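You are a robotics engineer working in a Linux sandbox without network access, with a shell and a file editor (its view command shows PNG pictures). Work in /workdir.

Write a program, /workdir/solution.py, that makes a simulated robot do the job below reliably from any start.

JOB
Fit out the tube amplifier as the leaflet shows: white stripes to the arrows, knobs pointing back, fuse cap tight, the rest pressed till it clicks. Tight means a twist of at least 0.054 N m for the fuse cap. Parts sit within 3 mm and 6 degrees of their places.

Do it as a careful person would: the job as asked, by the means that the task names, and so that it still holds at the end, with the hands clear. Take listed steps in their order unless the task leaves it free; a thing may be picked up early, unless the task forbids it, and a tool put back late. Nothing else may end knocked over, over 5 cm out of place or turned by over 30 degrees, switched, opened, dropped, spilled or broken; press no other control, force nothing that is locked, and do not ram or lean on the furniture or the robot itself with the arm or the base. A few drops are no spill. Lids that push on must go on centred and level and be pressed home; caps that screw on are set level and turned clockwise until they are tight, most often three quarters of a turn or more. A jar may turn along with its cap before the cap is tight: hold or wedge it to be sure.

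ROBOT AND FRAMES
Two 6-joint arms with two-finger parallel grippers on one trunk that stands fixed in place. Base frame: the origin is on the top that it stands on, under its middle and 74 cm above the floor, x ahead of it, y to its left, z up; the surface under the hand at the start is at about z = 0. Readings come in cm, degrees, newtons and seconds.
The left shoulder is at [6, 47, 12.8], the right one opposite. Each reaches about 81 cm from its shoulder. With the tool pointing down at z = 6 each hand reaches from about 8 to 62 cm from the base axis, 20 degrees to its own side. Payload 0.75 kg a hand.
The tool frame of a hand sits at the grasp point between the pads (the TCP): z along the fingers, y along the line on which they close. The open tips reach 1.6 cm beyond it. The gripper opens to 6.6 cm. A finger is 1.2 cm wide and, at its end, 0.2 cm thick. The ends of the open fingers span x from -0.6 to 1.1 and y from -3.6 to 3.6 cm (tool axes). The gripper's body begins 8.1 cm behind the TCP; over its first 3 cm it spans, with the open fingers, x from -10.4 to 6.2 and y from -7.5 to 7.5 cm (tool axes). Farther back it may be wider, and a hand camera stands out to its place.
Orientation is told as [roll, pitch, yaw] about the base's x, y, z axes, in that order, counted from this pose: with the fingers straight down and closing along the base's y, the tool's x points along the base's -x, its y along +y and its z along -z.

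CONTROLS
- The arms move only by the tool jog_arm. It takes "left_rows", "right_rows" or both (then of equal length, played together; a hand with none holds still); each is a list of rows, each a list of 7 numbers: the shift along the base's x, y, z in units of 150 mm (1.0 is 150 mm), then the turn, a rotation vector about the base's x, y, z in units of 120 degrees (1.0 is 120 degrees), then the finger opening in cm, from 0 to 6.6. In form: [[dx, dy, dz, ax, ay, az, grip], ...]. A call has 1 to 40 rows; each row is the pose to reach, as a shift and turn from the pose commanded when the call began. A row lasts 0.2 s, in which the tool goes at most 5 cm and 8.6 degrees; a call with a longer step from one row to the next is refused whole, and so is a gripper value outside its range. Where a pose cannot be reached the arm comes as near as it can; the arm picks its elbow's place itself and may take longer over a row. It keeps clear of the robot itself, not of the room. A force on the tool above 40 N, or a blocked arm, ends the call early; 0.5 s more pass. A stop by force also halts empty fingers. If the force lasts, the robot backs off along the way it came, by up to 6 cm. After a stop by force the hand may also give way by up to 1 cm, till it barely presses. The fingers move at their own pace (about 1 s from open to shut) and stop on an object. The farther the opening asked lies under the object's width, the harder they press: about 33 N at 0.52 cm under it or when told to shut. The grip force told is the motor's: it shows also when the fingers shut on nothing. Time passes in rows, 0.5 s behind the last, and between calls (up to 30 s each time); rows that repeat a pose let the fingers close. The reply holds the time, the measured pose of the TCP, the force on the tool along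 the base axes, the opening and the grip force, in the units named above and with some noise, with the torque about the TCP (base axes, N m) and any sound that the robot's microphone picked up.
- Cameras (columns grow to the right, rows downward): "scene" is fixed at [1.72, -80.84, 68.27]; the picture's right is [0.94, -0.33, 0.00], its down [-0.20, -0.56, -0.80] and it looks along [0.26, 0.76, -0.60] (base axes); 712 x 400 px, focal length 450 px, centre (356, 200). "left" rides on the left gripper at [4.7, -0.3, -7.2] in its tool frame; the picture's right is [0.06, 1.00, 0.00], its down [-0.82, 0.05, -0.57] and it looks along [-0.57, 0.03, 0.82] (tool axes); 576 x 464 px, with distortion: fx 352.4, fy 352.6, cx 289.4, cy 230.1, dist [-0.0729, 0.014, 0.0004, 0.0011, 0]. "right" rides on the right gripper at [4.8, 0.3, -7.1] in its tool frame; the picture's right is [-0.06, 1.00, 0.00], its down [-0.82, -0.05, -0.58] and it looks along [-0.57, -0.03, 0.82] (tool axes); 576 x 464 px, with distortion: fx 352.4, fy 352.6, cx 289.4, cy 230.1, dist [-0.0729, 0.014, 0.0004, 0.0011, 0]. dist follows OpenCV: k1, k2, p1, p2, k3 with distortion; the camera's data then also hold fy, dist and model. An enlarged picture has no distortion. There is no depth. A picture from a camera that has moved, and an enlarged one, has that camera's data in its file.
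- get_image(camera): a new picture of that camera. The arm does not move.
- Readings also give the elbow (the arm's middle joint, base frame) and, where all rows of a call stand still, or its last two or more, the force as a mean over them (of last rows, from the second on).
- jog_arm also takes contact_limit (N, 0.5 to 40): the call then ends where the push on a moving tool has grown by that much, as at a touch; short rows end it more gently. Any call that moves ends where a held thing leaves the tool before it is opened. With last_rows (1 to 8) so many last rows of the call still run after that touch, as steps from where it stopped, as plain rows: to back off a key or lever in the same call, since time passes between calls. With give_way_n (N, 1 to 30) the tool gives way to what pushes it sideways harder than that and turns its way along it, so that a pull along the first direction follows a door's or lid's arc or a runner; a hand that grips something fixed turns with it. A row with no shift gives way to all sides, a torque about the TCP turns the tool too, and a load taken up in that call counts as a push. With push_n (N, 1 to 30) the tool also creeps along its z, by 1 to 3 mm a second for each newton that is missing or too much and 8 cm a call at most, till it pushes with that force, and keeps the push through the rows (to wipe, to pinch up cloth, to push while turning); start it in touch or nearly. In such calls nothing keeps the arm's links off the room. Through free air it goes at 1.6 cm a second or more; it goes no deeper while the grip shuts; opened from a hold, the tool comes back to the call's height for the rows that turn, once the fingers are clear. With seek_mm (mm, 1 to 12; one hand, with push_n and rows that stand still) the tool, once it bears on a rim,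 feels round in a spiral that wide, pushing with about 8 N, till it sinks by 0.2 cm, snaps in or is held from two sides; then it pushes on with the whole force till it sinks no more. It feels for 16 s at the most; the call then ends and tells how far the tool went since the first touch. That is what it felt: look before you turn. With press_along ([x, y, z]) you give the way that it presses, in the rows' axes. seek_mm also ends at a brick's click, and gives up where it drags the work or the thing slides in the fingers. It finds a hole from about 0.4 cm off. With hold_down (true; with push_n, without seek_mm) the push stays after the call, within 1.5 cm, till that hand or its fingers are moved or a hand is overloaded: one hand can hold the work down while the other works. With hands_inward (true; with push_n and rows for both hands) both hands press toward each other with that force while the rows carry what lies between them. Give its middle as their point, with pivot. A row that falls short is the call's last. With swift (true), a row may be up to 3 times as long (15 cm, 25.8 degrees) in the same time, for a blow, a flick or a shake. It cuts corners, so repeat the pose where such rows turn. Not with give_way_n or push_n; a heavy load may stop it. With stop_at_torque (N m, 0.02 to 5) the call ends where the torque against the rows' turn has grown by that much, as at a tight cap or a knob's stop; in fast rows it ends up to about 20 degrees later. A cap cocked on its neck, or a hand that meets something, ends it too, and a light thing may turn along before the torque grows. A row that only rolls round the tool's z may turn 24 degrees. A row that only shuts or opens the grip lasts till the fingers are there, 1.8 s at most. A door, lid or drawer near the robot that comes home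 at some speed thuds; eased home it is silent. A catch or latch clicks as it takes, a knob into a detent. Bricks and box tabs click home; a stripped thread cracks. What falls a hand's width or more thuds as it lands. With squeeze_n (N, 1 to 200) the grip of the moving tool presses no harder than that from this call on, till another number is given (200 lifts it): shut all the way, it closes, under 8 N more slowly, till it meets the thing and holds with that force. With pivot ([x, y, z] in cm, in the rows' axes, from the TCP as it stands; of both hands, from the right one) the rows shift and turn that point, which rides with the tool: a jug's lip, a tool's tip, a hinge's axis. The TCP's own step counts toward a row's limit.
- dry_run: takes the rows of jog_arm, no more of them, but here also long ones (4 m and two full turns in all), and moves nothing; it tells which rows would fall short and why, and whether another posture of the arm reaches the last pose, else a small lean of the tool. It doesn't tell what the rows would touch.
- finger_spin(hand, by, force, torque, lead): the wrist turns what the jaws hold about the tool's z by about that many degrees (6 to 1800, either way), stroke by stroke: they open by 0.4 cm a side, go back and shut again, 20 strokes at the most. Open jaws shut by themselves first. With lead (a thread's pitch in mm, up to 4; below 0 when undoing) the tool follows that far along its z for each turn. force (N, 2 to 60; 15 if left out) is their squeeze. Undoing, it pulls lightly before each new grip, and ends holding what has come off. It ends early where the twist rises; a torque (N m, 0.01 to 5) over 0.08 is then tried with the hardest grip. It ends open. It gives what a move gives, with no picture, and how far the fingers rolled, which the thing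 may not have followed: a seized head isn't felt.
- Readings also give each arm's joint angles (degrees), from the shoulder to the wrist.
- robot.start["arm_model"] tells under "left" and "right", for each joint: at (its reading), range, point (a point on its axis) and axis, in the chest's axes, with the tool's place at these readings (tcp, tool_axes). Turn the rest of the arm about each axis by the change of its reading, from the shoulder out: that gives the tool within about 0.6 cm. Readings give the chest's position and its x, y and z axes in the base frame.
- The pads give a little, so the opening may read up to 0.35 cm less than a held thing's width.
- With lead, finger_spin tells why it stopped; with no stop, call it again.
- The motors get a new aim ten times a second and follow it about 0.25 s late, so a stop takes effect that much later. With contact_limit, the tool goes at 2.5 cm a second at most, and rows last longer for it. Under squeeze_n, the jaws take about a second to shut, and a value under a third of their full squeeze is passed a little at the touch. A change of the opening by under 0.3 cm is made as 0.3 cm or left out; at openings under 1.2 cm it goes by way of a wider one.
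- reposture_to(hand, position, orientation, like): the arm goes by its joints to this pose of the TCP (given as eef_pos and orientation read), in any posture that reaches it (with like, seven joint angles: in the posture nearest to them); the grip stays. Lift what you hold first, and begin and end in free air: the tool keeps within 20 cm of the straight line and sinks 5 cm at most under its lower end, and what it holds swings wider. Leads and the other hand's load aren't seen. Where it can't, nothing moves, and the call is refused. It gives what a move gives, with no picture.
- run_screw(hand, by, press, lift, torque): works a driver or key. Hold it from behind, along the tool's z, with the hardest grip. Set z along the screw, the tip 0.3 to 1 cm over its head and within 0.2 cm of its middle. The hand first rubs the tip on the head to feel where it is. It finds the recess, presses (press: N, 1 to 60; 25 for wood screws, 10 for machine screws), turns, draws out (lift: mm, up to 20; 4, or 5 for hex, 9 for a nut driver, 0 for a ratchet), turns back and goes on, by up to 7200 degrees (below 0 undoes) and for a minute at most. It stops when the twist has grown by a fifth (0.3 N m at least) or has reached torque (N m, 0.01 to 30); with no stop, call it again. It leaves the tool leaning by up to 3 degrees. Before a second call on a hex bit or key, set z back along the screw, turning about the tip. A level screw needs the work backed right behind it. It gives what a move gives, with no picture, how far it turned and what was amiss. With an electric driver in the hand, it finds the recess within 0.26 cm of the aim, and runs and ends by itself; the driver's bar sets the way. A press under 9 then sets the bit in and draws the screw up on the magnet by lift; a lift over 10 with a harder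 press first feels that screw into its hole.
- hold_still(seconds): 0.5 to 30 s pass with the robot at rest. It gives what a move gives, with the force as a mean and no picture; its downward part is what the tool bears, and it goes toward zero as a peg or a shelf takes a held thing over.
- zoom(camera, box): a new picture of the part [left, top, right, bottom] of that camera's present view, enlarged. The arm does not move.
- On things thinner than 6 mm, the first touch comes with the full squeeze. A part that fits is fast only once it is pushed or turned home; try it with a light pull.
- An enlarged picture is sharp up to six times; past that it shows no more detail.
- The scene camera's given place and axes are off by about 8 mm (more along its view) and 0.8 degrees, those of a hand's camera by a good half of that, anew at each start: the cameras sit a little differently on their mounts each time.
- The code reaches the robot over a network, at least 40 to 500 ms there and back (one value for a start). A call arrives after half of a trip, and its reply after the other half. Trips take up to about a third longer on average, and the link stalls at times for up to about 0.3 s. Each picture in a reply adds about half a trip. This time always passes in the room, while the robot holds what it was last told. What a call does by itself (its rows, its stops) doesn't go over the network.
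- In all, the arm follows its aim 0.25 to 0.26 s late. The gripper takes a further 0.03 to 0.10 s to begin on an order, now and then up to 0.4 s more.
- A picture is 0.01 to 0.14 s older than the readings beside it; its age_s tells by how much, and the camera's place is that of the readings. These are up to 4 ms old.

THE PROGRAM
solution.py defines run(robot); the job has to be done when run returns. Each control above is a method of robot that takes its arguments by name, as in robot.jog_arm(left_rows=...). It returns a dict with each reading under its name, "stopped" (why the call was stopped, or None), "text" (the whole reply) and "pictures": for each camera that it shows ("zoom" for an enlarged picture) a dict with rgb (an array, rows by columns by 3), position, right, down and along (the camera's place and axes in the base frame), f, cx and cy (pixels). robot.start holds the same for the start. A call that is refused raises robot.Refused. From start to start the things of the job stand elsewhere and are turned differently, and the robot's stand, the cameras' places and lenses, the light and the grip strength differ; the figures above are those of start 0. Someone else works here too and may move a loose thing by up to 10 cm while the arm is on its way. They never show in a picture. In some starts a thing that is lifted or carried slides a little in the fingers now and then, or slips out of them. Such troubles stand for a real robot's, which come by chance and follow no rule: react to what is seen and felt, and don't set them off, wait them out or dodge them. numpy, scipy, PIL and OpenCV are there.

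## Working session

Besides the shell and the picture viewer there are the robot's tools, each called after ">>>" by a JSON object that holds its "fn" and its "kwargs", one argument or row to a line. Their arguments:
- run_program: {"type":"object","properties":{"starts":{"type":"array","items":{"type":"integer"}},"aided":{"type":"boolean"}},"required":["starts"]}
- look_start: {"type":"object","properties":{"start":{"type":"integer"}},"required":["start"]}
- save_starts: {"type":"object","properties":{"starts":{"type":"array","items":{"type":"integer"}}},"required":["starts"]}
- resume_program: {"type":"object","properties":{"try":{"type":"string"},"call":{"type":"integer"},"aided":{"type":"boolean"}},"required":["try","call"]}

Start 0 reads:
time_s: 0.0
left_eef_pos: [32.41, 14.16, 28.04]
left_orientation: [0.9, 0.7, -0.3]
left_force: [-0.6, 0.3, 0.3]
left_ft_torque: [0.01, -0.02, -0.01]
left_width: 6.6
left_grip_force: 0.0
left_joint angles: [51.1, 15.0, 0.0, 60.0, 0.1, 106.2, 50.8]
left_elbow: [14.49, 36.51, 40.19]
right_eef_pos: [33.26, -11.55, 24.01]
right_orientation: [-0.8, 0.8, 0.5]
right_force: [0.1, 0.0, 0.0]
right_ft_torque: [-0.02, 0.03, -0.02]
right_width: 6.6
right_grip_force: 0.1
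right_joint angles: [52.4, 19.3, 0.0, 61.4, 0.1, 100.4, 51.8]
right_elbow: [15.5, -34.69, 39.18]
chest position: [-0.0, -0.0, 12.79]
chest axes: [[1.0, -0.0002, 0.0], [0.0002, 1.0, 0.0], [0.0, 0.0, 1.0]]
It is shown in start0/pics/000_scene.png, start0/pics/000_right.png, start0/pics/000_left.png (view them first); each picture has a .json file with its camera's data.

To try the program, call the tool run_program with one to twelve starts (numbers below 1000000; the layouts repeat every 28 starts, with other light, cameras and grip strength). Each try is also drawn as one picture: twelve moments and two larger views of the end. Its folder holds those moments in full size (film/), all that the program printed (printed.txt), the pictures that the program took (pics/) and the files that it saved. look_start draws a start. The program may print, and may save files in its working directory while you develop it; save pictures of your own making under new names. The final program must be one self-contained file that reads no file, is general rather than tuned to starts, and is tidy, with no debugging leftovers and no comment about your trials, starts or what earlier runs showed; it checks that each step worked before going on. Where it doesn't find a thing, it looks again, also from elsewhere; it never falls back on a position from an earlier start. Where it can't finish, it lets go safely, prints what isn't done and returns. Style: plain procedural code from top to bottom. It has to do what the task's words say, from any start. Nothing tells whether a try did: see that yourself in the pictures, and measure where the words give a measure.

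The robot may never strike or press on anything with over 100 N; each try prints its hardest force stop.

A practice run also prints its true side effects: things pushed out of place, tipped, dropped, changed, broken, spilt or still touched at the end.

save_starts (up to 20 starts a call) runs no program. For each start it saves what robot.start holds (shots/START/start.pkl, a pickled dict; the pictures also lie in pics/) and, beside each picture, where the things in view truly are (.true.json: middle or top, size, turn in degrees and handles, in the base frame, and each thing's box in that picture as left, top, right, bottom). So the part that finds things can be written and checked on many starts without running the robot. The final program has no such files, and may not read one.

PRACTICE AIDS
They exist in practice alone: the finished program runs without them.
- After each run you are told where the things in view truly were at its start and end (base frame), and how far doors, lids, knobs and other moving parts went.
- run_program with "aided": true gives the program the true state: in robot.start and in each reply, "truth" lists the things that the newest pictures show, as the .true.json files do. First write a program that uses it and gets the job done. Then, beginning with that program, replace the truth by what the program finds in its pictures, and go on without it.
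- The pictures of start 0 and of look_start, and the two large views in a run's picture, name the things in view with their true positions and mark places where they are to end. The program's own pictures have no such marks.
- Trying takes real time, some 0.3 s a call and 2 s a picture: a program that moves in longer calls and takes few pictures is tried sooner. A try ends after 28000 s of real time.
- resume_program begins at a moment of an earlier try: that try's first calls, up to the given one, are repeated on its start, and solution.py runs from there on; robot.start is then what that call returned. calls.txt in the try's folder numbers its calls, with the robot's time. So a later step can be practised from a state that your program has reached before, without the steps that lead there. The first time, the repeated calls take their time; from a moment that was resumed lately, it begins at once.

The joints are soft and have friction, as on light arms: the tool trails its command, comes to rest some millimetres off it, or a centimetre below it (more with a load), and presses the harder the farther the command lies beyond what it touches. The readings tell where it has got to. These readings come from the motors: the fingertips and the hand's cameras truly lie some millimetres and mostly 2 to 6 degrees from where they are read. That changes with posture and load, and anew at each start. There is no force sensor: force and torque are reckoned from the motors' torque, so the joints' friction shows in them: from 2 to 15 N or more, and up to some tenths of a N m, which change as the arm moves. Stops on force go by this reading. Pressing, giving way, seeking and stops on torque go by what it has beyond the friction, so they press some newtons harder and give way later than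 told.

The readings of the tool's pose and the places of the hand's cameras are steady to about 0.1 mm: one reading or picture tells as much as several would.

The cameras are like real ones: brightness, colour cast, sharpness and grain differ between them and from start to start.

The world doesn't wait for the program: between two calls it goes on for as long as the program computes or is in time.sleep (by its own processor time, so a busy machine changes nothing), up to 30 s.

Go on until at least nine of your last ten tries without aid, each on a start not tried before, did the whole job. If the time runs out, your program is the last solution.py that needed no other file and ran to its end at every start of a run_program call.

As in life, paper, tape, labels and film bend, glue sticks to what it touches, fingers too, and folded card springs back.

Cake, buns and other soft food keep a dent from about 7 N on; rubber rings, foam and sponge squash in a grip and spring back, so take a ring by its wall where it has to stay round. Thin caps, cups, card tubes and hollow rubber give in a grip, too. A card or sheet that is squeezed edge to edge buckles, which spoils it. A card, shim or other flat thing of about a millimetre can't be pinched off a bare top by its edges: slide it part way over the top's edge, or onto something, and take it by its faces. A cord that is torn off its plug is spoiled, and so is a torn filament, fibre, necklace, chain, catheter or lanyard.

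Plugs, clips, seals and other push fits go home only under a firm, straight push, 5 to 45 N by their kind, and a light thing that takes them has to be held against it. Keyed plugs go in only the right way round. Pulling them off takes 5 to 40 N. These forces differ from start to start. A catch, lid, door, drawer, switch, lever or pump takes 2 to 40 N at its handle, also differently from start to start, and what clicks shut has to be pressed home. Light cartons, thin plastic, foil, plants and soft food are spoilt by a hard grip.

```bash
cd /workdir; ls -laR . | head -50; cat start0/pics/*.json; nproc; free -g; python3 -c "import cv2, scipy, numpy; print(cv2.__version__, scipy.__version__, numpy.__version__)"
```

```text
.:
total 16
drwxr-xr-x  4 agent agent 4096 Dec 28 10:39 .
drwxr-xr-x 22 root  root  4096 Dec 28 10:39 ..
drwxr-xr-x  2 agent agent 4096 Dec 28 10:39 pics
drwxr-xr-x  3 agent agent 4096 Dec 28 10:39 start0

./pics:
total 8
drwxr-xr-x 2 agent agent 4096 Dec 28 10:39 .
drwxr-xr-x 4 agent agent 4096 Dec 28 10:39 ..

./start0:
total 12
drwxr-xr-x 3 agent agent 4096 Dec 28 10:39 .
drwxr-xr-x 4 agent agent 4096 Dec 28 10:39 ..
drwxr-xr-x 2 agent agent 4096 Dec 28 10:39 pics

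./start0/pics:
total 1192
drwxr-xr-x 2 agent agent   4096 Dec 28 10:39 .
drwxr-xr-x 3 agent agent   4096 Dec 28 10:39 ..
-rw-r--r-- 1 agent agent    271 Jan  1  1970 000_left.json
-rw-r--r-- 1 agent agent 332354 Jan  1  1970 000_left.png
-rw-r--r-- 1 agent agent    274 Jan  1  1970 000_right.json
-rw-r--r-- 1 agent agent 402927 Jan  1  1970 000_right.png
-rw-r--r-- 1 agent agent    193 Jan  1  1970 000_scene.json
-rw-r--r-- 1 agent agent 456448 Jan  1  1970 000_scene.png
{"position": [27.76, 13.89, 35.17], "right": [-0.0554, 0.9984, 0.014], "down": [0.8244, 0.0379, 0.5648], "along": [0.5634, 0.0428, -0.8251], "f": 352.4, "cx": 289.4, "cy": 230.1, "fy": 352.6, "dist": [-0.0729, 0.014, 0.0004, 0.0011, 0], "model": "radial", "age_s": 0.026}{"position": [28.66, -11.36, 31.19], "right": [0.0497, 0.9986, -0.0172], "down": [0.8246, -0.0312, 0.5649], "along": [0.5635, -0.0423, -0.825], "f": 352.4, "cx": 289.4, "cy": 230.1, "fy": 352.6, "dist": [-0.0729, 0.014, 0.0004, 0.0011, 0], "model": "radial", "age_s": 0.036}{"position": [1.72, -80.84, 68.27], "right": [0.9443, -0.329, 0.0], "down": [-0.1967, -0.5645, -0.8017], "along": [0.2638, 0.757, -0.5977], "f": 450.2, "cx": 356.0, "cy": 200.0, "age_s": 0.087}2
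               total        used        free      shared  buff/cache   available
Mem:               3           0           3           0           0           3
Swap:              0           0           0
4.12.0 1.16.1 2.3.5
```

View /workdir/start0/pics/000_scene.png

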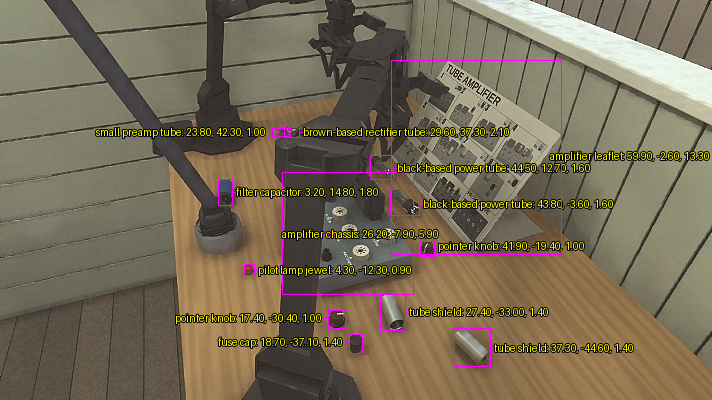

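View /workdir/start0/pics/000_right.png

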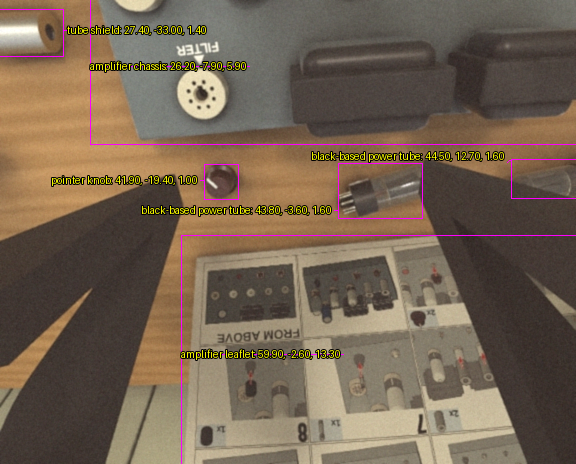

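View /workdir/start0/pics/000_left.png

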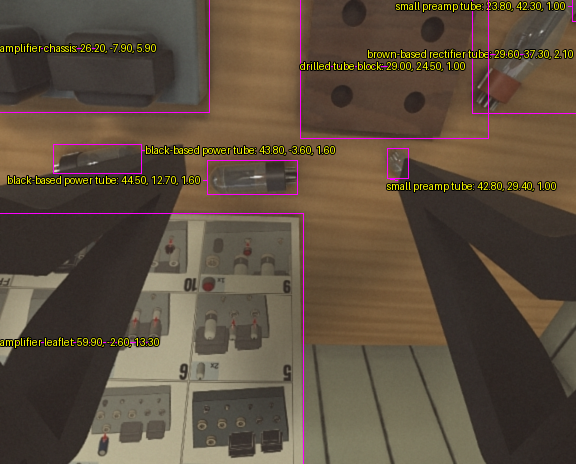

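>>> {"fn": "save_starts", "kwargs": {
  "starts": [0,1,2,3,4,5,6,7,8,9,10,11,12,13,14,15,16,17,18,19]
}}

```text
shots/0: start.pkl, pics/000_scene.true.json, pics/000_right.true.json, pics/000_left.true.json
shots/1: start.pkl, pics/000_scene.true.json, pics/000_right.true.json, pics/000_left.true.json
shots/2: start.pkl, pics/000_scene.true.json, pics/000_right.true.json, pics/000_left.true.json
shots/3: start.pkl, pics/000_scene.true.json, pics/000_right.true.json, pics/000_left.true.json
shots/4: start.pkl, pics/000_scene.true.json, pics/000_right.true.json, pics/000_left.true.json
shots/5: start.pkl, pics/000_scene.true.json, pics/000_right.true.json, pics/000_left.true.json
shots/6: start.pkl, pics/000_scene.true.json, pics/000_right.true.json, pics/000_left.true.json
shots/7: start.pkl, pics/000_scene.true.json, pics/000_right.true.json, pics/000_left.true.json
shots/8: start.pkl, pics/000_scene.true.json, pics/000_right.true.json, pics/000_left.true.json
shots/9: start.pkl, pics/000_scene.true.json, pics/000_right.true.json, pics/000_left.true.json
shots/10: start.pkl, pics/000_scene.true.json, pics/000_right.true.json, pics/000_left.true.json
shots/11: start.pkl, pics/000_scene.true.json, pics/000_right.true.json, pics/000_left.true.json
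shots/12: start.pkl, pics/000_scene.true.json, pics/000_right.true.json, pics/000_left.true.json
shots/13: start.pkl, pics/000_scene.true.json, pics/000_right.true.json, pics/000_left.true.json
shots/14: start.pkl, pics/000_scene.true.json, pics/000_right.true.json, pics/000_left.true.json
shots/15: start.pkl, pics/000_scene.true.json, pics/000_right.true.json, pics/000_left.true.json
shots/16: start.pkl, pics/000_scene.true.json, pics/000_right.true.json, pics/000_left.true.json
shots/17: start.pkl, pics/000_scene.true.json, pics/000_right.true.json, pics/000_left.true.json
shots/18: start.pkl, pics/000_scene.true.json, pics/000_right.true.json, pics/000_left.true.json
shots/19: start.pkl, pics/000_scene.true.json, pics/000_right.true.json, pics/000_left.true.json
```

>>> {"fn": "look_start", "kwargs": {
  "start": 1
}}

```text
time_s: 0.0
left_eef_pos: [28.75, 1.39, 23.84]
left_orientation: [1.1, 0.7, -0.5]
left_force: [1.0, -1.9, 1.4]
left_ft_torque: [0.03, 0.01, 0.01]
left_width: 6.6
left_grip_force: 0.1
left_joint angles: [63.4, 40.2, 0.0, 26.3, 0.1, 114.8, 63.0]
left_elbow: [16.69, 25.6, 31.9]
right_eef_pos: [34.94, -38.67, 31.4]
right_orientation: [-0.3, 0.9, 0.0]
right_force: [-0.2, 0.3, -0.3]
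right_ft_torque: [0.0, 0.01, 0.02]
right_width: 6.6
right_grip_force: 0.0
right_joint angles: [16.1, -8.3, 0.0, 82.8, 0.0, 106.5, 16.0]
right_elbow: [7.48, -46.6, 43.3]
chest position: [-0.02, 0.01, 12.81]
chest axes: [[1.0, 0.0, 0.0], [0.0, 1.0, 0.0], [0.0, 0.0, 1.0]]
pictures: runs/002_start1/pics/000_scene.png, runs/002_start1/pics/000_right.png, runs/002_start1/pics/000_left.png
```

>>> {"fn": "save_starts", "kwargs": {
  "starts": [20,21,22,23,24,25,26,27,28,29,30,31,32,33,34,35,36,37,38,39]
}}

```text
shots/20: start.pkl, pics/000_scene.true.json, pics/000_right.true.json, pics/000_left.true.json
shots/21: start.pkl, pics/000_scene.true.json, pics/000_right.true.json, pics/000_left.true.json
shots/22: start.pkl, pics/000_scene.true.json, pics/000_right.true.json, pics/000_left.true.json
shots/23: start.pkl, pics/000_scene.true.json, pics/000_right.true.json, pics/000_left.true.json
shots/24: start.pkl, pics/000_scene.true.json, pics/000_right.true.json, pics/000_left.true.json
shots/25: start.pkl, pics/000_scene.true.json, pics/000_right.true.json, pics/000_left.true.json
shots/26: start.pkl, pics/000_scene.true.json, pics/000_right.true.json, pics/000_left.true.json
shots/27: start.pkl, pics/000_scene.true.json, pics/000_right.true.json, pics/000_left.true.json
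shots/28: start.pkl, pics/000_scene.true.json, pics/000_right.true.json, pics/000_left.true.json
shots/29: start.pkl, pics/000_scene.true.json, pics/000_right.true.json, pics/000_left.true.json
shots/30: start.pkl, pics/000_scene.true.json, pics/000_right.true.json, pics/000_left.true.json
shots/31: start.pkl, pics/000_scene.true.json, pics/000_right.true.json, pics/000_left.true.json
shots/32: start.pkl, pics/000_scene.true.json, pics/000_right.true.json, pics/000_left.true.json
shots/33: start.pkl, pics/000_scene.true.json, pics/000_right.true.json, pics/000_left.true.json
shots/34: start.pkl, pics/000_scene.true.json, pics/000_right.true.json, pics/000_left.true.json
shots/35: start.pkl, pics/000_scene.true.json, pics/000_right.true.json, pics/000_left.true.json
shots/36: start.pkl, pics/000_scene.true.json, pics/000_right.true.json, pics/000_left.true.json
shots/37: start.pkl, pics/000_scene.true.json, pics/000_right.true.json, pics/000_left.true.json
shots/38: start.pkl, pics/000_scene.true.json, pics/000_right.true.json, pics/000_left.true.json
shots/39: start.pkl, pics/000_scene.true.json, pics/000_right.true.json, pics/000_left.true.json
```

```bash
cd /workdir; ls shots/0 shots/0/pics; cat shots/0/pics/000_scene.true.json; python3 -c "
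import pickle
d=pickle.load(open('shots/0/start.pkl','rb'))
for k,v in d.items():
    if k=='pictures':
        for c,p in v.items(): print(c,{a:(b if a!='rgb' else b.shape) for a,b in p.items()})
    else: print(k,v)
"
```

```text
shots/0:
pics
start.pkl

shots/0/pics:
000_left.json
000_left.png
000_left.true.json
000_right.json
000_right.png
000_right.true.json
000_scene.json
000_scene.png
000_scene.true.json
{"time_s": 0.0, "things": [{"name": "amplifier chassis", "centre": [26.2, -7.9, 5.9], "size": [32.0, 20.0, 11.8], "yaw": -90.0, "tilt": 0, "foot_top_z": [0.0, 11.8], "box": [282, 172, 413, 294]}, {"name": "filter capacitor", "centre": [3.2, 14.8, 1.8], "size": [3.5, 3.5, 8.3], "yaw": 171.0, "tilt": 90, "foot_top_z": [-0.2, 3.7], "box": [218, 179, 232, 205]}, {"name": "brown-based rectifier tube", "centre": [29.6, 37.3, 2.1], "size": [4.4, 4.4, 11.9], "yaw": -75.0, "tilt": 84, "foot_top_z": [-1.0, 5.2], "box": [284, 125, 299, 137]}, {"name": "black-based power tube", "centre": [44.5, 12.7, 1.6], "size": [3.3, 3.3, 9.6], "yaw": 1.0, "tilt": 91, "foot_top_z": [-0.4, 3.6], "box": [370, 155, 393, 179]}, {"name": "black-based power tube", "centre": [43.8, -3.6, 1.6], "size": [3.3, 3.3, 9.6], "yaw": -173.0, "tilt": 91, "foot_top_z": [-0.4, 3.6], "box": [390, 189, 419, 215]}, {"name": "small preamp tube", "centre": [23.8, 42.3, 1.0], "size": [2.1, 2.1, 5.6], "yaw": 7.0, "tilt": 90, "foot_top_z": [0.0, 2.1], "box": [272, 128, 290, 136]}, {"name": "small preamp tube", "centre": [42.8, 29.4, 1.0], "size": [2.1, 2.1, 5.6], "yaw": 47.0, "tilt": 90, "foot_top_z": [0.0, 2.1]}, {"name": "tube shield", "centre": [27.4, -33.0, 1.4], "size": [2.8, 2.8, 6.0], "yaw": 84.0, "tilt": 90, "foot_top_z": [0.0, 2.9], "box": [380, 294, 405, 330]}, {"name": "tube shield", "centre": [37.3, -44.6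, 1.4], "size": [2.8, 2.8, 6.0], "yaw": -74.0, "tilt": 90, "foot_top_z": [0.0, 2.9], "box": [453, 328, 490, 366]}, {"name": "fuse cap", "centre": [18.7, -37.1, 1.4], "size": [2.3, 2.3, 2.7], "yaw": 50.0, "tilt": 0, "foot_top_z": [0.0, 2.7], "box": [349, 334, 362, 353]}, {"name": "pilot lamp jewel", "centre": [4.3, -12.3, 0.9], "size": [1.9, 1.9, 1.8], "yaw": 55.0, "tilt": 0, "foot_top_z": [0.0, 1.8], "box": [244, 264, 254, 275]}, {"name": "pointer knob", "centre": [41.9, -19.4, 1.0], "size": [3.1, 3.1, 2.0], "yaw": 128.0, "tilt": 0, "foot_top_z": [0.0, 2.1], "box": [420, 241, 434, 256]}, {"name": "pointer knob", "centre": [17.4, -30.4, 1.0], "size": [3.1, 3.1, 2.0], "yaw": -108.0, "tilt": 0, "foot_top_z": [0.0, 2.1], "box": [328, 310, 345, 328]}, {"name": "drilled tube block", "centre": [29.0, 24.5, 1.0], "size": [14.4, 19.0, 2.0], "yaw": -90.0, "tilt": 0, "foot_top_z": [0.0, 2.0]}, {"name": "amplifier leaflet", "centre": [59.9, -2.6, 13.3], "size": [42.0, 19.3, 26.5], "yaw": -89.0, "tilt": 0, "foot_top_z": [0.0, 26.5], "box": [391, 60, 561, 254]}]}stopped None
text time_s: 0.0
left_eef_pos: [32.41, 14.16, 28.04]
left_orientation: [0.9, 0.7, -0.3]
left_force: [-0.6, 0.3, 0.3]
left_ft_torque: [0.01, -0.02, -0.01]
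left_width: 6.6
left_grip_force: 0.0
left_joint angles: [51.1, 15.0, 0.0, 60.0, 0.1, 106.2, 50.8]
left_elbow: [14.49, 36.51, 40.19]
right_eef_pos: [33.26, -11.55, 24.01]
right_orientation: [-0.8, 0.8, 0.5]
right_force: [0.1, 0.0, 0.0]
right_ft_torque: [-0.02, 0.03, -0.02]
right_width: 6.6
right_grip_force: 0.1
right_joint angles: [52.4, 19.3, 0.0, 61.4, 0.1, 100.4, 51.8]
right_elbow: [15.5, -34.69, 39.18]
chest position: [-0.0, -0.0, 12.79]
chest axes: [[1.0, -0.0002, 0.0], [0.0002, 1.0, 0.0], [0.0, 0.0, 1.0]]
time_s 0.0
left_eef_pos [32.41, 14.16, 28.04]
left_orientation [0.9, 0.7, -0.3]
left_force [-0.6, 0.3, 0.3]
left_ft_torque [0.01, -0.02, -0.01]
left_width 6.6
left_grip_force 0.0
left_joint angles [51.1, 15.0, 0.0, 60.0, 0.1, 106.2, 50.8]
left_elbow [14.49, 36.51, 40.19]
right_eef_pos [33.26, -11.55, 24.01]
right_orientation [-0.8, 0.8, 0.5]
right_force [0.1, 0.0, 0.0]
right_ft_torque [-0.02, 0.03, -0.02]
right_width 6.6
right_grip_force 0.1
right_joint angles [52.4, 19.3, 0.0, 61.4, 0.1, 100.4, 51.8]
right_elbow [15.5, -34.69, 39.18]
chest position [-0.0, -0.0, 12.79]
chest axes [[1.0, -0.0002, 0.0], [0.0002, 1.0, 0.0], [0.0, 0.0, 1.0]]
scene {'position': array([  1.72, -80.84,  68.27]), 'right': array([ 0.9443, -0.329 ,  0.    ]), 'down': array([-0.1967, -0.5645, -0.8017]), 'along': array([ 0.2638,  0.757 , -0.5977]), 'f': 450.2, 'cx': 356.0, 'cy': 200.0, 'age_s': 0.087, 'rgb': (400, 712, 3)}
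right {'position': array([ 28.66, -11.36,  31.19]), 'right': array([ 0.0497,  0.9986, -0.0172]), 'down': array([ 0.8246, -0.0312,  0.5649]), 'along': array([ 0.5635, -0.0423, -0.825 ]), 'f': 352.4, 'cx': 289.4, 'cy': 230.1, 'fy': 352.6, 'dist': array([-0.0729,  0.014 ,  0.0004,  0.0011,  0.    ]), 'model': 'radial', 'age_s': 0.036, 'rgb': (464, 576, 3)}
left {'position': array([27.76, 13.89, 35.17]), 'right': array([-0.0554,  0.9984,  0.014 ]), 'down': array([0.8244, 0.0379, 0.5648]), 'along': array([ 0.5634,  0.0428, -0.8251]), 'f': 352.4, 'cx': 289.4, 'cy': 230.1, 'fy': 352.6, 'dist': array([-0.0729,  0.014 ,  0.0004,  0.0011,  0.    ]), 'model': 'radial', 'age_s': 0.026, 'rgb': (464, 576, 3)}
arm_model {'left': {'at': [51.14, 15.03, 0.0, 59.95, 0.07, 106.18, 50.84], 'range': [[-175.0, 175.0], [-104.0, 70.0], [0.0, 0.0], [2.0, 178.0], [-175.0, 175.0], [-105.0, 126.0], [-175.0, 175.0]], 'point': [[6.0, 47.0, -4.8], [6.0, 47.0, 0.0], [6.0, 47.0, 0.0], [14.49, 36.46, 27.43], [26.61, 21.42, 32.62], [32.67, 13.9, 35.21], [32.53, 14.06, 24.73]], 'axis': [[0.0, 0.0, -1.0], [0.7787, 0.6274, 0.0], [0.0, 0.0, 0.0], [0.7787, 0.6274, 0.0], [-0.606, 0.7521, -0.2591], [0.7789, 0.6271, -0.0013], [0.0137, -0.015, 0.9998]], 'slides': [False, False, False, False, False, False, False], 'tcp': [32.4, 14.2, 15.24], 'tool_axes': [[-0.9999, 0.0047, 0.0129], [0.0049, 0.9999, 0.0149], [-0.0129, 0.015, -0.9998]]}, 'right': {'at': [52.4, 19.29, 0.0, 61.43, 0.11, 100.44, 51.82], 'range': [[-175.0, 175.0], [-104.0, 70.0], [0.0, 0.0], [2.0, 178.0], [-175.0, 175.0], [-105.0, 126.0], [-175.0, 175.0]], 'point': [[6.0, -47.0, -4.8], [6.0, -47.0, 0.0], [6.0, -47.0, 0.0], [15.48, -34.7, 26.35], [27.52, -19.06, 29.58], [33.54, -11.24, 31.19], [33.4, -11.4, 20.72]], 'axis': [[0.0, 0.0, 1.0], [-0.7922, 0.6102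, 0.0], [0.0, 0.0, 0.0], [-0.7922, 0.6102, 0.0], [0.6022, 0.7819, 0.1613], [-0.7924, 0.61, 0.002], [-0.0139, -0.0149, -0.9998]], 'slides': [False, False, False, False, False, False, False], 'tcp': [33.27, -11.54, 11.22], 'tool_axes': [[-0.9999, -0.0096, 0.0133], [-0.0097, 0.9998, -0.0147], [-0.0131, -0.0149, -0.9998]]}}
```

View /workdir/runs/002_start1/pics/000_scene.png

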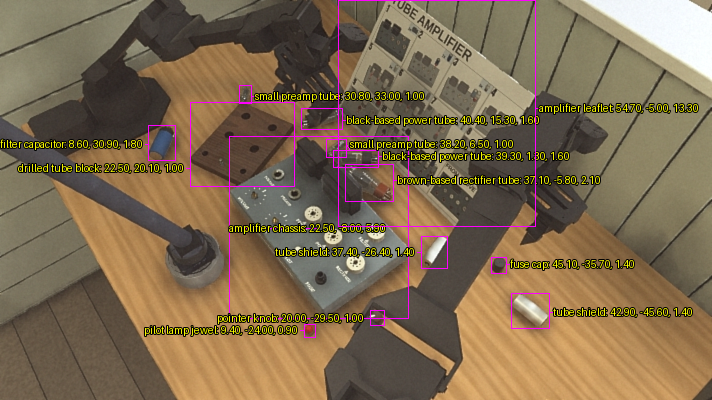

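```bash
cd /workdir; mkdir -p dev view; cat > dev/mont.py <<'E'
import pickle, numpy as np, cv2, json
for k in range(0,28,6):
    ims=[]
    for s in range(k,k+6):
        d=pickle.load(open(f'shots/{s}/start.pkl','rb'))
        im=d['pictures']['scene']['rgb'][:,:,::-1].copy()
        cv2.putText(im,str(s),(10,30),0,1,(0,255,255),2)
        ims.append(im)
    M=np.vstack([np.hstack(ims[i:i+2]) for i in range(0,6,2)])
    cv2.imwrite(f'view/m{k}.png',M)
for s in range(40):
    T={}
    al=[]
    for c in ['scene','left','right']:
        for t in json.load(open(f'shots/{s}/pics/000_{c}.true.json'))['things']:
            key=(t['name'],tuple(t['centre']))
            T[key]=t
    d=pickle.load(open(f'shots/{s}/start.pkl','rb'))
    print('---',s,d['pictures']['scene']['position'],d['pictures']['scene']['f'],d['left_eef_pos'],d['right_eef_pos'], d['chest position'])
    if s<6 or s in(28,29):
      for k,t in sorted(T.items()): print('   ',t['name'],t['centre'],t['size'],t['yaw'],t['tilt'])
E
python3 dev/mont.py
```

```text
--- 0 [  1.72 -80.84  68.27] 450.2 [32.41, 14.16, 28.04] [33.26, -11.55, 24.01] [-0.0, -0.0, 12.79]
    amplifier chassis [26.2, -7.9, 5.9] [32.0, 20.0, 11.8] -90.0 0
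    amplifier leaflet [59.9, -2.6, 13.3] [42.0, 19.3, 26.5] -89.0 0
    black-based power tube [43.8, -3.6, 1.6] [3.3, 3.3, 9.6] -173.0 91
    black-based power tube [44.5, 12.7, 1.6] [3.3, 3.3, 9.6] 1.0 91
    brown-based rectifier tube [29.6, 37.3, 2.1] [4.4, 4.4, 11.9] -75.0 84
    drilled tube block [29.0, 24.5, 1.0] [14.4, 19.0, 2.0] -90.0 0
    filter capacitor [3.2, 14.8, 1.8] [3.5, 3.5, 8.3] 171.0 90
    fuse cap [18.7, -37.1, 1.4] [2.3, 2.3, 2.7] 50.0 0
    pilot lamp jewel [4.3, -12.3, 0.9] [1.9, 1.9, 1.8] 55.0 0
    pointer knob [17.4, -30.4, 1.0] [3.1, 3.1, 2.0] -108.0 0
    pointer knob [41.9, -19.4, 1.0] [3.1, 3.1, 2.0] 128.0 0
    small preamp tube [23.8, 42.3, 1.0] [2.1, 2.1, 5.6] 7.0 90
    small preamp tube [42.8, 29.4, 1.0] [2.1, 2.1, 5.6] 47.0 90
    tube shield [27.4, -33.0, 1.4] [2.8, 2.8, 6.0] 84.0 90
    tube shield [37.3, -44.6, 1.4] [2.8, 2.8, 6.0] -74.0 90
--- 1 [ -4.95 -57.58  94.59] 549.5 [28.75, 1.39, 23.84] [34.94, -38.67, 31.4] [-0.02, 0.01, 12.81]
    amplifier chassis [22.5, -8.0, 5.9] [32.0, 20.0, 11.8] -90.0 0
    amplifier leaflet [54.7, -5.0, 13.3] [42.0, 19.3, 26.5] -90.0 0
    black-based power tube [39.3, 1.3, 1.6] [3.3, 3.3, 9.6] -138.0 91
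    black-based power tube [40.4, 15.3, 1.6] [3.3, 3.3, 9.6] -104.0 91
    brown-based rectifier tube [37.1, -5.8, 2.1] [4.4, 4.4, 11.9] -132.0 84
    drilled tube block [22.5, 20.1, 1.0] [14.4, 19.0, 2.0] -67.0 0
    filter capacitor [8.6, 30.9, 1.8] [3.5, 3.5, 8.3] -49.0 90
    fuse cap [45.1, -35.7, 1.4] [2.3, 2.3, 2.7] -107.0 0
    pilot lamp jewel [9.4, -24.0, 0.9] [1.9, 1.9, 1.8] 140.0 0
    pointer knob [20.0, -29.5, 1.0] [3.1, 3.1, 2.0] 65.0 0
    small preamp tube [30.8, 33.0, 1.0] [2.1, 2.1, 5.6] -134.0 90
    small preamp tube [38.2, 6.5, 1.0] [2.1, 2.1, 5.6] 8.0 90
    tube shield [37.4, -26.4, 1.4] [2.8, 2.8, 6.0] -163.0 90
    tube shield [42.9, -45.6, 1.4] [2.8, 2.8, 6.0] -82.0 90
--- 2 [-39.42 -94.46  82.86] 549.5 [34.24, 8.38, 23.91] [31.68, -15.5, 24.07] [-0.0, -0.01, 12.81]
    amplifier chassis [31.6, -7.5, 5.9] [32.0, 20.0, 11.8] -89.0 0
    amplifier leaflet [66.0, -12.0, 13.3] [42.0, 19.3, 26.5] -86.0 0
    black-based power tube [17.6, 32.6, 1.6] [3.3, 3.3, 9.6] -124.0 91
    black-based power tube [48.2, -12.2, 1.6] [3.3, 3.3, 9.6] -100.0 91
    brown-based rectifier tube [54.6, 21.2, 2.1] [4.4, 4.4, 11.9] 45.0 84
    drilled tube block [33.0, 18.6, 1.0] [14.4, 19.0, 2.0] -86.0 0
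    filter capacitor [41.4, 33.8, 1.8] [3.5, 3.5, 8.3] 91.0 90
    fuse cap [29.6, -30.8, 1.4] [2.3, 2.3, 2.7] 71.0 0
    pilot lamp jewel [40.5, -26.7, 0.9] [1.9, 1.9, 1.8] -72.0 0
    pointer knob [48.7, -19.5, 1.0] [3.1, 3.1, 2.0] -33.0 0
    small preamp tube [21.1, 13.0, 1.0] [2.1, 2.1, 5.6] 53.0 90
    small preamp tube [21.5, 18.5, 1.0] [2.1, 2.1, 5.6] -104.0 90
    tube shield [35.6, -41.0, 1.4] [2.8, 2.8, 6.0] 148.0 90
    tube shield [52.4, -39.1, 1.4] [2.8, 2.8, 6.0] -158.0 90
--- 3 [ -0.23 -90.27  48.18] 549.5 [28.67, 3.21, 24.06] [34.36, -23.79, 24.23] [-0.0, 0.01, 12.8]
    amplifier chassis [33.3, -12.3, 5.9] [32.0, 20.0, 11.8] -179.0 0
    amplifier leaflet [65.9, -16.6, 13.3] [42.0, 19.3, 26.5] -95.0 0
    black-based power tube [23.4, 5.6, 1.6] [3.3, 3.3, 9.6] 39.0 91
    black-based power tube [47.5, 25.3, 1.6] [3.3, 3.3, 9.6] 16.0 91
    brown-based rectifier tube [43.7, 4.7, 2.1] [4.4, 4.4, 11.9] 92.0 84
    drilled tube block [34.0, 19.5, 1.0] [14.4, 19.0, 2.0] -90.0 0
    filter capacitor [55.4, 11.8, 1.8] [3.5, 3.5, 8.3] -40.0 90
    fuse cap [49.3, -45.1, 1.4] [2.3, 2.3, 2.7] -161.0 0
    glass fuse [26.5, 19.5, 2.0] [0.6, 0.6, 3.2] -90.0 0
    pilot lamp jewel [36.8, -43.8, 0.9] [1.9, 1.9, 1.8] -8.0 0
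    pointer knob [23.0, -27.3, 1.0] [3.1, 3.1, 2.0] 12.0 0
    pointer knob [44.7, -34.7, 1.0] [3.1, 3.1, 2.0] -62.0 0
    small preamp tube [24.7, 31.5, 1.0] [2.1, 2.1, 5.6] 67.0 90
    small preamp tube [32.3, 29.9, 1.0] [2.1, 2.1, 5.6] 14.0 90
    tube shield [29.4, -36.5, 1.4] [2.8, 2.8, 6.0] 141.0 90
    tube shield [34.9, -27.8, 1.4] [2.8, 2.8, 6.0] 12.0 90
--- 4 [ -7.31 -89.04 107.08] 549.5 [32.23, 14.45, 24.14] [33.21, -11.57, 24.12] [0.02, 0.01, 12.83]
    amplifier chassis [34.7, -1.4, 5.9] [32.0, 20.0, 11.8] -90.0 0
    amplifier leaflet [60.4, 6.9, 13.3] [42.0, 19.3, 26.5] -89.0 0
    black-based power tube [21.7, 34.2, 4.8] [3.3, 3.3, 9.6] 144.0 0
    black-based power tube [42.1, 35.5, 1.6] [3.3, 3.3, 9.6] 164.0 91
    brown-based rectifier tube [28.2, 38.8, 2.1] [4.4, 4.4, 11.9] 122.0 84
    drilled tube block [29.0, 24.5, 1.0] [14.4, 19.0, 2.0] -90.0 0
    filter capacitor [13.9, 19.1, 1.8] [3.5, 3.5, 8.3] -146.0 90
    fuse cap [19.3, -32.9, 1.4] [2.3, 2.3, 2.7] 84.0 0
    pilot lamp jewel [20.6, 6.5, 0.9] [1.9, 1.9, 1.8] 23.0 0
    pointer knob [41.1, -26.7, 1.0] [3.1, 3.1, 2.0] 139.0 0
    pointer knob [51.7, -21.2, 1.0] [3.1, 3.1, 2.0] 85.0 0
    small preamp tube [15.4, 33.3, 1.0] [2.1, 2.1, 5.6] 102.0 90
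    small preamp tube [43.1, 22.5, 1.0] [2.1, 2.1, 5.6] -82.0 90
    tube shield [9.3, -33.1, 1.4] [2.8, 2.8, 6.0] -15.0 90
    tube shield [25.5, -29.5, 1.4] [2.8, 2.8, 6.0] -12.0 90
--- 5 [-24.1   50.37  76.7 ] 466.8 [34.77, 5.93, 23.83] [34.64, -23.31, 24.15] [-0.02, 0.01, 12.79]
    amplifier chassis [27.5, -8.0, 5.9] [32.0, 20.0, 11.8] -90.0 0
    amplifier leaflet [59.9, -2.8, 13.3] [42.0, 19.3, 26.5] -92.0 0
    black-based power tube [42.6, -2.1, 1.6] [3.3, 3.3, 9.6] -125.0 91
    black-based power tube [44.6, 6.2, 1.6] [3.3, 3.3, 9.6] 84.0 91
    brown-based rectifier tube [43.4, 12.2, 2.1] [4.4, 4.4, 11.9] -38.0 84
    drilled tube block [30.0, 19.1, 1.0] [14.4, 19.0, 2.0] -83.0 0
    filter capacitor [13.5, 12.8, 1.8] [3.5, 3.5, 8.3] 69.0 90
    fuse cap [13.4, -32.7, 1.4] [2.3, 2.3, 2.7] 161.0 0
    pilot lamp jewel [10.8, -14.8, 0.9] [1.9, 1.9, 1.8] -94.0 0
    pointer knob [21.1, -28.0, 1.0] [3.1, 3.1, 2.0] 29.0 0
    pointer knob [38.5, -31.7, 1.0] [3.1, 3.1, 2.0] -27.0 0
    small preamp tube [15.4, 29.0, 1.0] [2.1, 2.1, 5.6] -74.0 90
    small preamp tube [25.0, 33.1, 1.0] [2.1, 2.1, 5.6] -78.0 90
    tube shield [24.6, -50.9, 1.4] [2.8, 2.8, 6.0] 174.0 90
    tube shield [45.5, -36.5, 1.4] [2.8, 2.8, 6.0] -128.0 90
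--- 6 [-37.19 -70.55 153.3 ] 549.5 [33.12, 25.57, 24.16] [34.72, -5.52, 23.89] [-0.02, -0.01, 12.8]
--- 7 [-22.97 -40.04  91.92] 422.9 [31.4, 16.41, 28.38] [33.81, -9.68, 23.94] [-0.02, 0.01, 12.8]
--- 8 [-16.18 -20.18 134.3 ] 508.8 [29.18, 20.08, 31.44] [27.42, -8.81, 27.67] [0.02, 0.01, 12.8]
--- 9 [-52.11 -84.79  82.53] 549.5 [31.29, 16.51, 24.08] [31.78, -15.19, 24.08] [0.01, -0.0, 12.8]
--- 10 [ -13.19 -110.06  136.4 ] 549.5 [32.53, 13.72, 24.09] [31.02, -17.02, 24.08] [-0.01, -0.01, 12.82]
--- 11 [-21.25 -71.35 111.07] 549.5 [27.28, 9.49, 29.19] [32.3, -14.17, 24.16] [-0.01, -0.0, 12.8]
--- 12 [-26.41 -62.57 113.38] 549.5 [33.52, 11.18, 24.02] [30.65, -17.5, 24.08] [-0.01, 0.0, 12.8]
--- 13 [-41.25 -78.35 108.86] 549.5 [33.55, 10.91, 23.95] [30.96, -17.0, 27.7] [0.0, 0.0, 12.8]
--- 14 [-31.61 -85.72 151.24] 549.5 [35.07, 4.45, 23.89] [29.58, -19.37, 26.75] [-0.0, -0.01, 12.81]
--- 15 [-22.   -45.2   93.61] 393.6 [28.76, 1.96, 23.9] [35.96, -38.15, 24.22] [0.01, -0.01, 12.79]
--- 16 [ 2.93 54.9  93.63] 438.5 [32.2, 14.58, 24.08] [31.75, -15.43, 24.07] [-0.0, 0.01, 12.79]
--- 17 [-19.57 -72.33 123.17] 549.5 [28.49, 4.65, 26.48] [31.2, -16.38, 24.06] [-0.01, -0.01, 12.78]
--- 18 [  6.87   8.7  106.34] 549.5 [32.45, 13.9, 24.01] [31.49, -15.86, 24.05] [0.01, 0.0, 12.81]
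--- 19 [-16.01 -59.47 116.21] 549.5 [30.67, 17.72, 29.15] [34.14, -8.35, 24.01] [-0.0, -0.01, 12.8]
--- 20 [-30.94  52.94  69.52] 525.7 [32.25, 14.4, 24.14] [31.28, -16.34, 24.12] [-0.01, 0.01, 12.8]
--- 21 [ -64.   -123.83  100.77] 549.5 [34.95, 4.82, 23.87] [32.08, -26.89, 30.15] [-0.01, 0.01, 12.79]
--- 22 [-46.22 -78.84 100.39] 549.5 [26.64, 11.4, 28.55] [33.15, -11.9, 24.13] [0.0, 0.01, 12.79]
--- 23 [-18.36 -70.71 115.9 ] 549.5 [27.18, 22.75, 32.47] [34.74, -5.47, 23.85] [0.01, 0.0, 12.79]
--- 24 [-12.04 -94.83 100.32] 549.5 [34.24, 24.05, 24.14] [28.73, -0.88, 23.92] [0.0, 0.02, 12.79]
--- 25 [ -9.72  33.96 135.12] 549.5 [29.63, 29.6, 28.29] [34.96, -4.58, 23.79] [-0.01, -0.01, 12.78]
--- 26 [ -47.87 -100.87   88.08] 549.5 [31.96, 15.25, 28.14] [32.61, -13.41, 24.13] [-0.01, 0.02, 12.79]
--- 27 [-27.06  48.9   82.91] 459.6 [33.14, 12.19, 26.07] [30.17, -18.35, 24.1] [-0.02, 0.0, 12.81]
--- 28 [  6.13 -13.26 112.58] 534.2 [33.2, 11.95, 24.05] [26.14, -12.22, 29.12] [-0.01, 0.01, 12.82]
    amplifier chassis [26.2, -7.9, 5.9] [32.0, 20.0, 11.8] -90.0 0
    amplifier leaflet [59.9, -2.6, 13.3] [42.0, 19.3, 26.5] -89.0 0
    black-based power tube [43.8, -3.6, 1.6] [3.3, 3.3, 9.6] -173.0 91
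    black-based power tube [44.5, 12.7, 1.6] [3.3, 3.3, 9.6] 1.0 91
    brown-based rectifier tube [29.6, 37.3, 2.1] [4.4, 4.4, 11.9] -75.0 84
    drilled tube block [29.0, 24.5, 1.0] [14.4, 19.0, 2.0] -90.0 0
    filter capacitor [3.2, 14.8, 1.8] [3.5, 3.5, 8.3] 171.0 90
    fuse cap [18.7, -37.1, 1.4] [2.3, 2.3, 2.7] 50.0 0
    pilot lamp jewel [4.3, -12.3, 0.9] [1.9, 1.9, 1.8] 55.0 0
    pointer knob [17.4, -30.4, 1.0] [3.1, 3.1, 2.0] -108.0 0
    pointer knob [41.9, -19.4, 1.0] [3.1, 3.1, 2.0] 128.0 0
    small preamp tube [23.8, 42.3, 1.0] [2.1, 2.1, 5.6] 7.0 90
    tube shield [27.4, -33.0, 1.4] [2.8, 2.8, 6.0] 84.0 90
    tube shield [37.3, -44.6, 1.4] [2.8, 2.8, 6.0] -74.0 90
--- 29 [-16.62  46.37  98.17] 439.5 [30.03, 46.88, 32.11] [28.68, -30.49, 32.72] [0.0, -0.0, 12.8]
    amplifier chassis [22.5, -8.0, 5.9] [32.0, 20.0, 11.8] -90.0 0
    amplifier leaflet [54.7, -5.0, 13.3] [42.0, 19.3, 26.5] -90.0 0
    black-based power tube [39.3, 1.3, 1.6] [3.3, 3.3, 9.6] -138.0 91
    black-based power tube [40.4, 15.3, 1.6] [3.3, 3.3, 9.6] -104.0 91
    brown-based rectifier tube [37.1, -5.8, 2.1] [4.4, 4.4, 11.9] -132.0 84
    drilled tube block [22.5, 20.1, 1.0] [14.4, 19.0, 2.0] -67.0 0
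    filter capacitor [8.6, 30.9, 1.8] [3.5, 3.5, 8.3] -49.0 90
    fuse cap [45.1, -35.8, 1.4] [2.3, 2.3, 2.7] -107.0 0
    pilot lamp jewel [9.4, -24.0, 0.9] [1.9, 1.9, 1.8] 140.0 0
    pointer knob [20.0, -29.5, 1.0] [3.1, 3.1, 2.0] 65.0 0
    pointer knob [22.1, -42.6, 1.0] [3.1, 3.1, 2.0] 107.0 0
    small preamp tube [30.8, 33.0, 1.0] [2.1, 2.1, 5.6] -134.0 90
    small preamp tube [38.2, 6.5, 1.0] [2.1, 2.1, 5.6] 8.0 90
    tube shield [37.4, -26.4, 1.4] [2.8, 2.8, 6.0] -163.0 90
    tube shield [42.9, -45.6, 1.4] [2.8, 2.8, 6.0] -82.0 90
--- 30 [ -15.75 -107.71  146.06] 549.5 [33.53, 11.04, 23.98] [30.98, -16.95, 24.06] [0.02, 0.0, 12.79]
--- 31 [ -31.6  -135.67  108.87] 549.5 [28.21, 6.24, 26.68] [29.62, -19.3, 27.0] [0.01, -0.01, 12.8]
--- 32 [-30.75 -75.96 109.66] 549.5 [30.22, 18.42, 27.51] [33.95, -9.08, 24.07] [-0.02, 0.02, 12.81]
--- 33 [-26.04  50.91  74.53] 477.7 [34.4, 7.85, 23.92] [39.65, -31.65, 24.16] [-0.0, -0.01, 12.79]
--- 34 [  4.52 -55.61  83.68] 390.7 [32.97, 25.74, 24.16] [28.36, -4.65, 26.1] [-0.01, 0.0, 12.79]
--- 35 [-13.63 -77.68 115.41] 549.5 [31.54, 15.98, 24.08] [27.45, -8.55, 26.86] [0.01, -0.01, 12.8]
--- 36 [-26.18 -49.78  67.78] 406.7 [28.65, 20.79, 32.08] [33.75, -9.87, 23.97] [-0.0, 0.01, 12.79]
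--- 37 [-87.91 -96.32 105.98] 549.5 [31.13, 16.88, 27.81] [32.63, -13.18, 24.04] [-0.01, 0.0, 12.79]
--- 38 [  0.17 -95.15  97.25] 549.5 [32.95, 12.77, 26.48] [31.22, -16.65, 27.91] [0.0, 0.02, 12.79]
--- 39 [-22.08 -99.78 141.62] 549.5 [33.59, 10.88, 24.04] [33.11, -12.11, 24.07] [-0.0, -0.01, 12.79]
```

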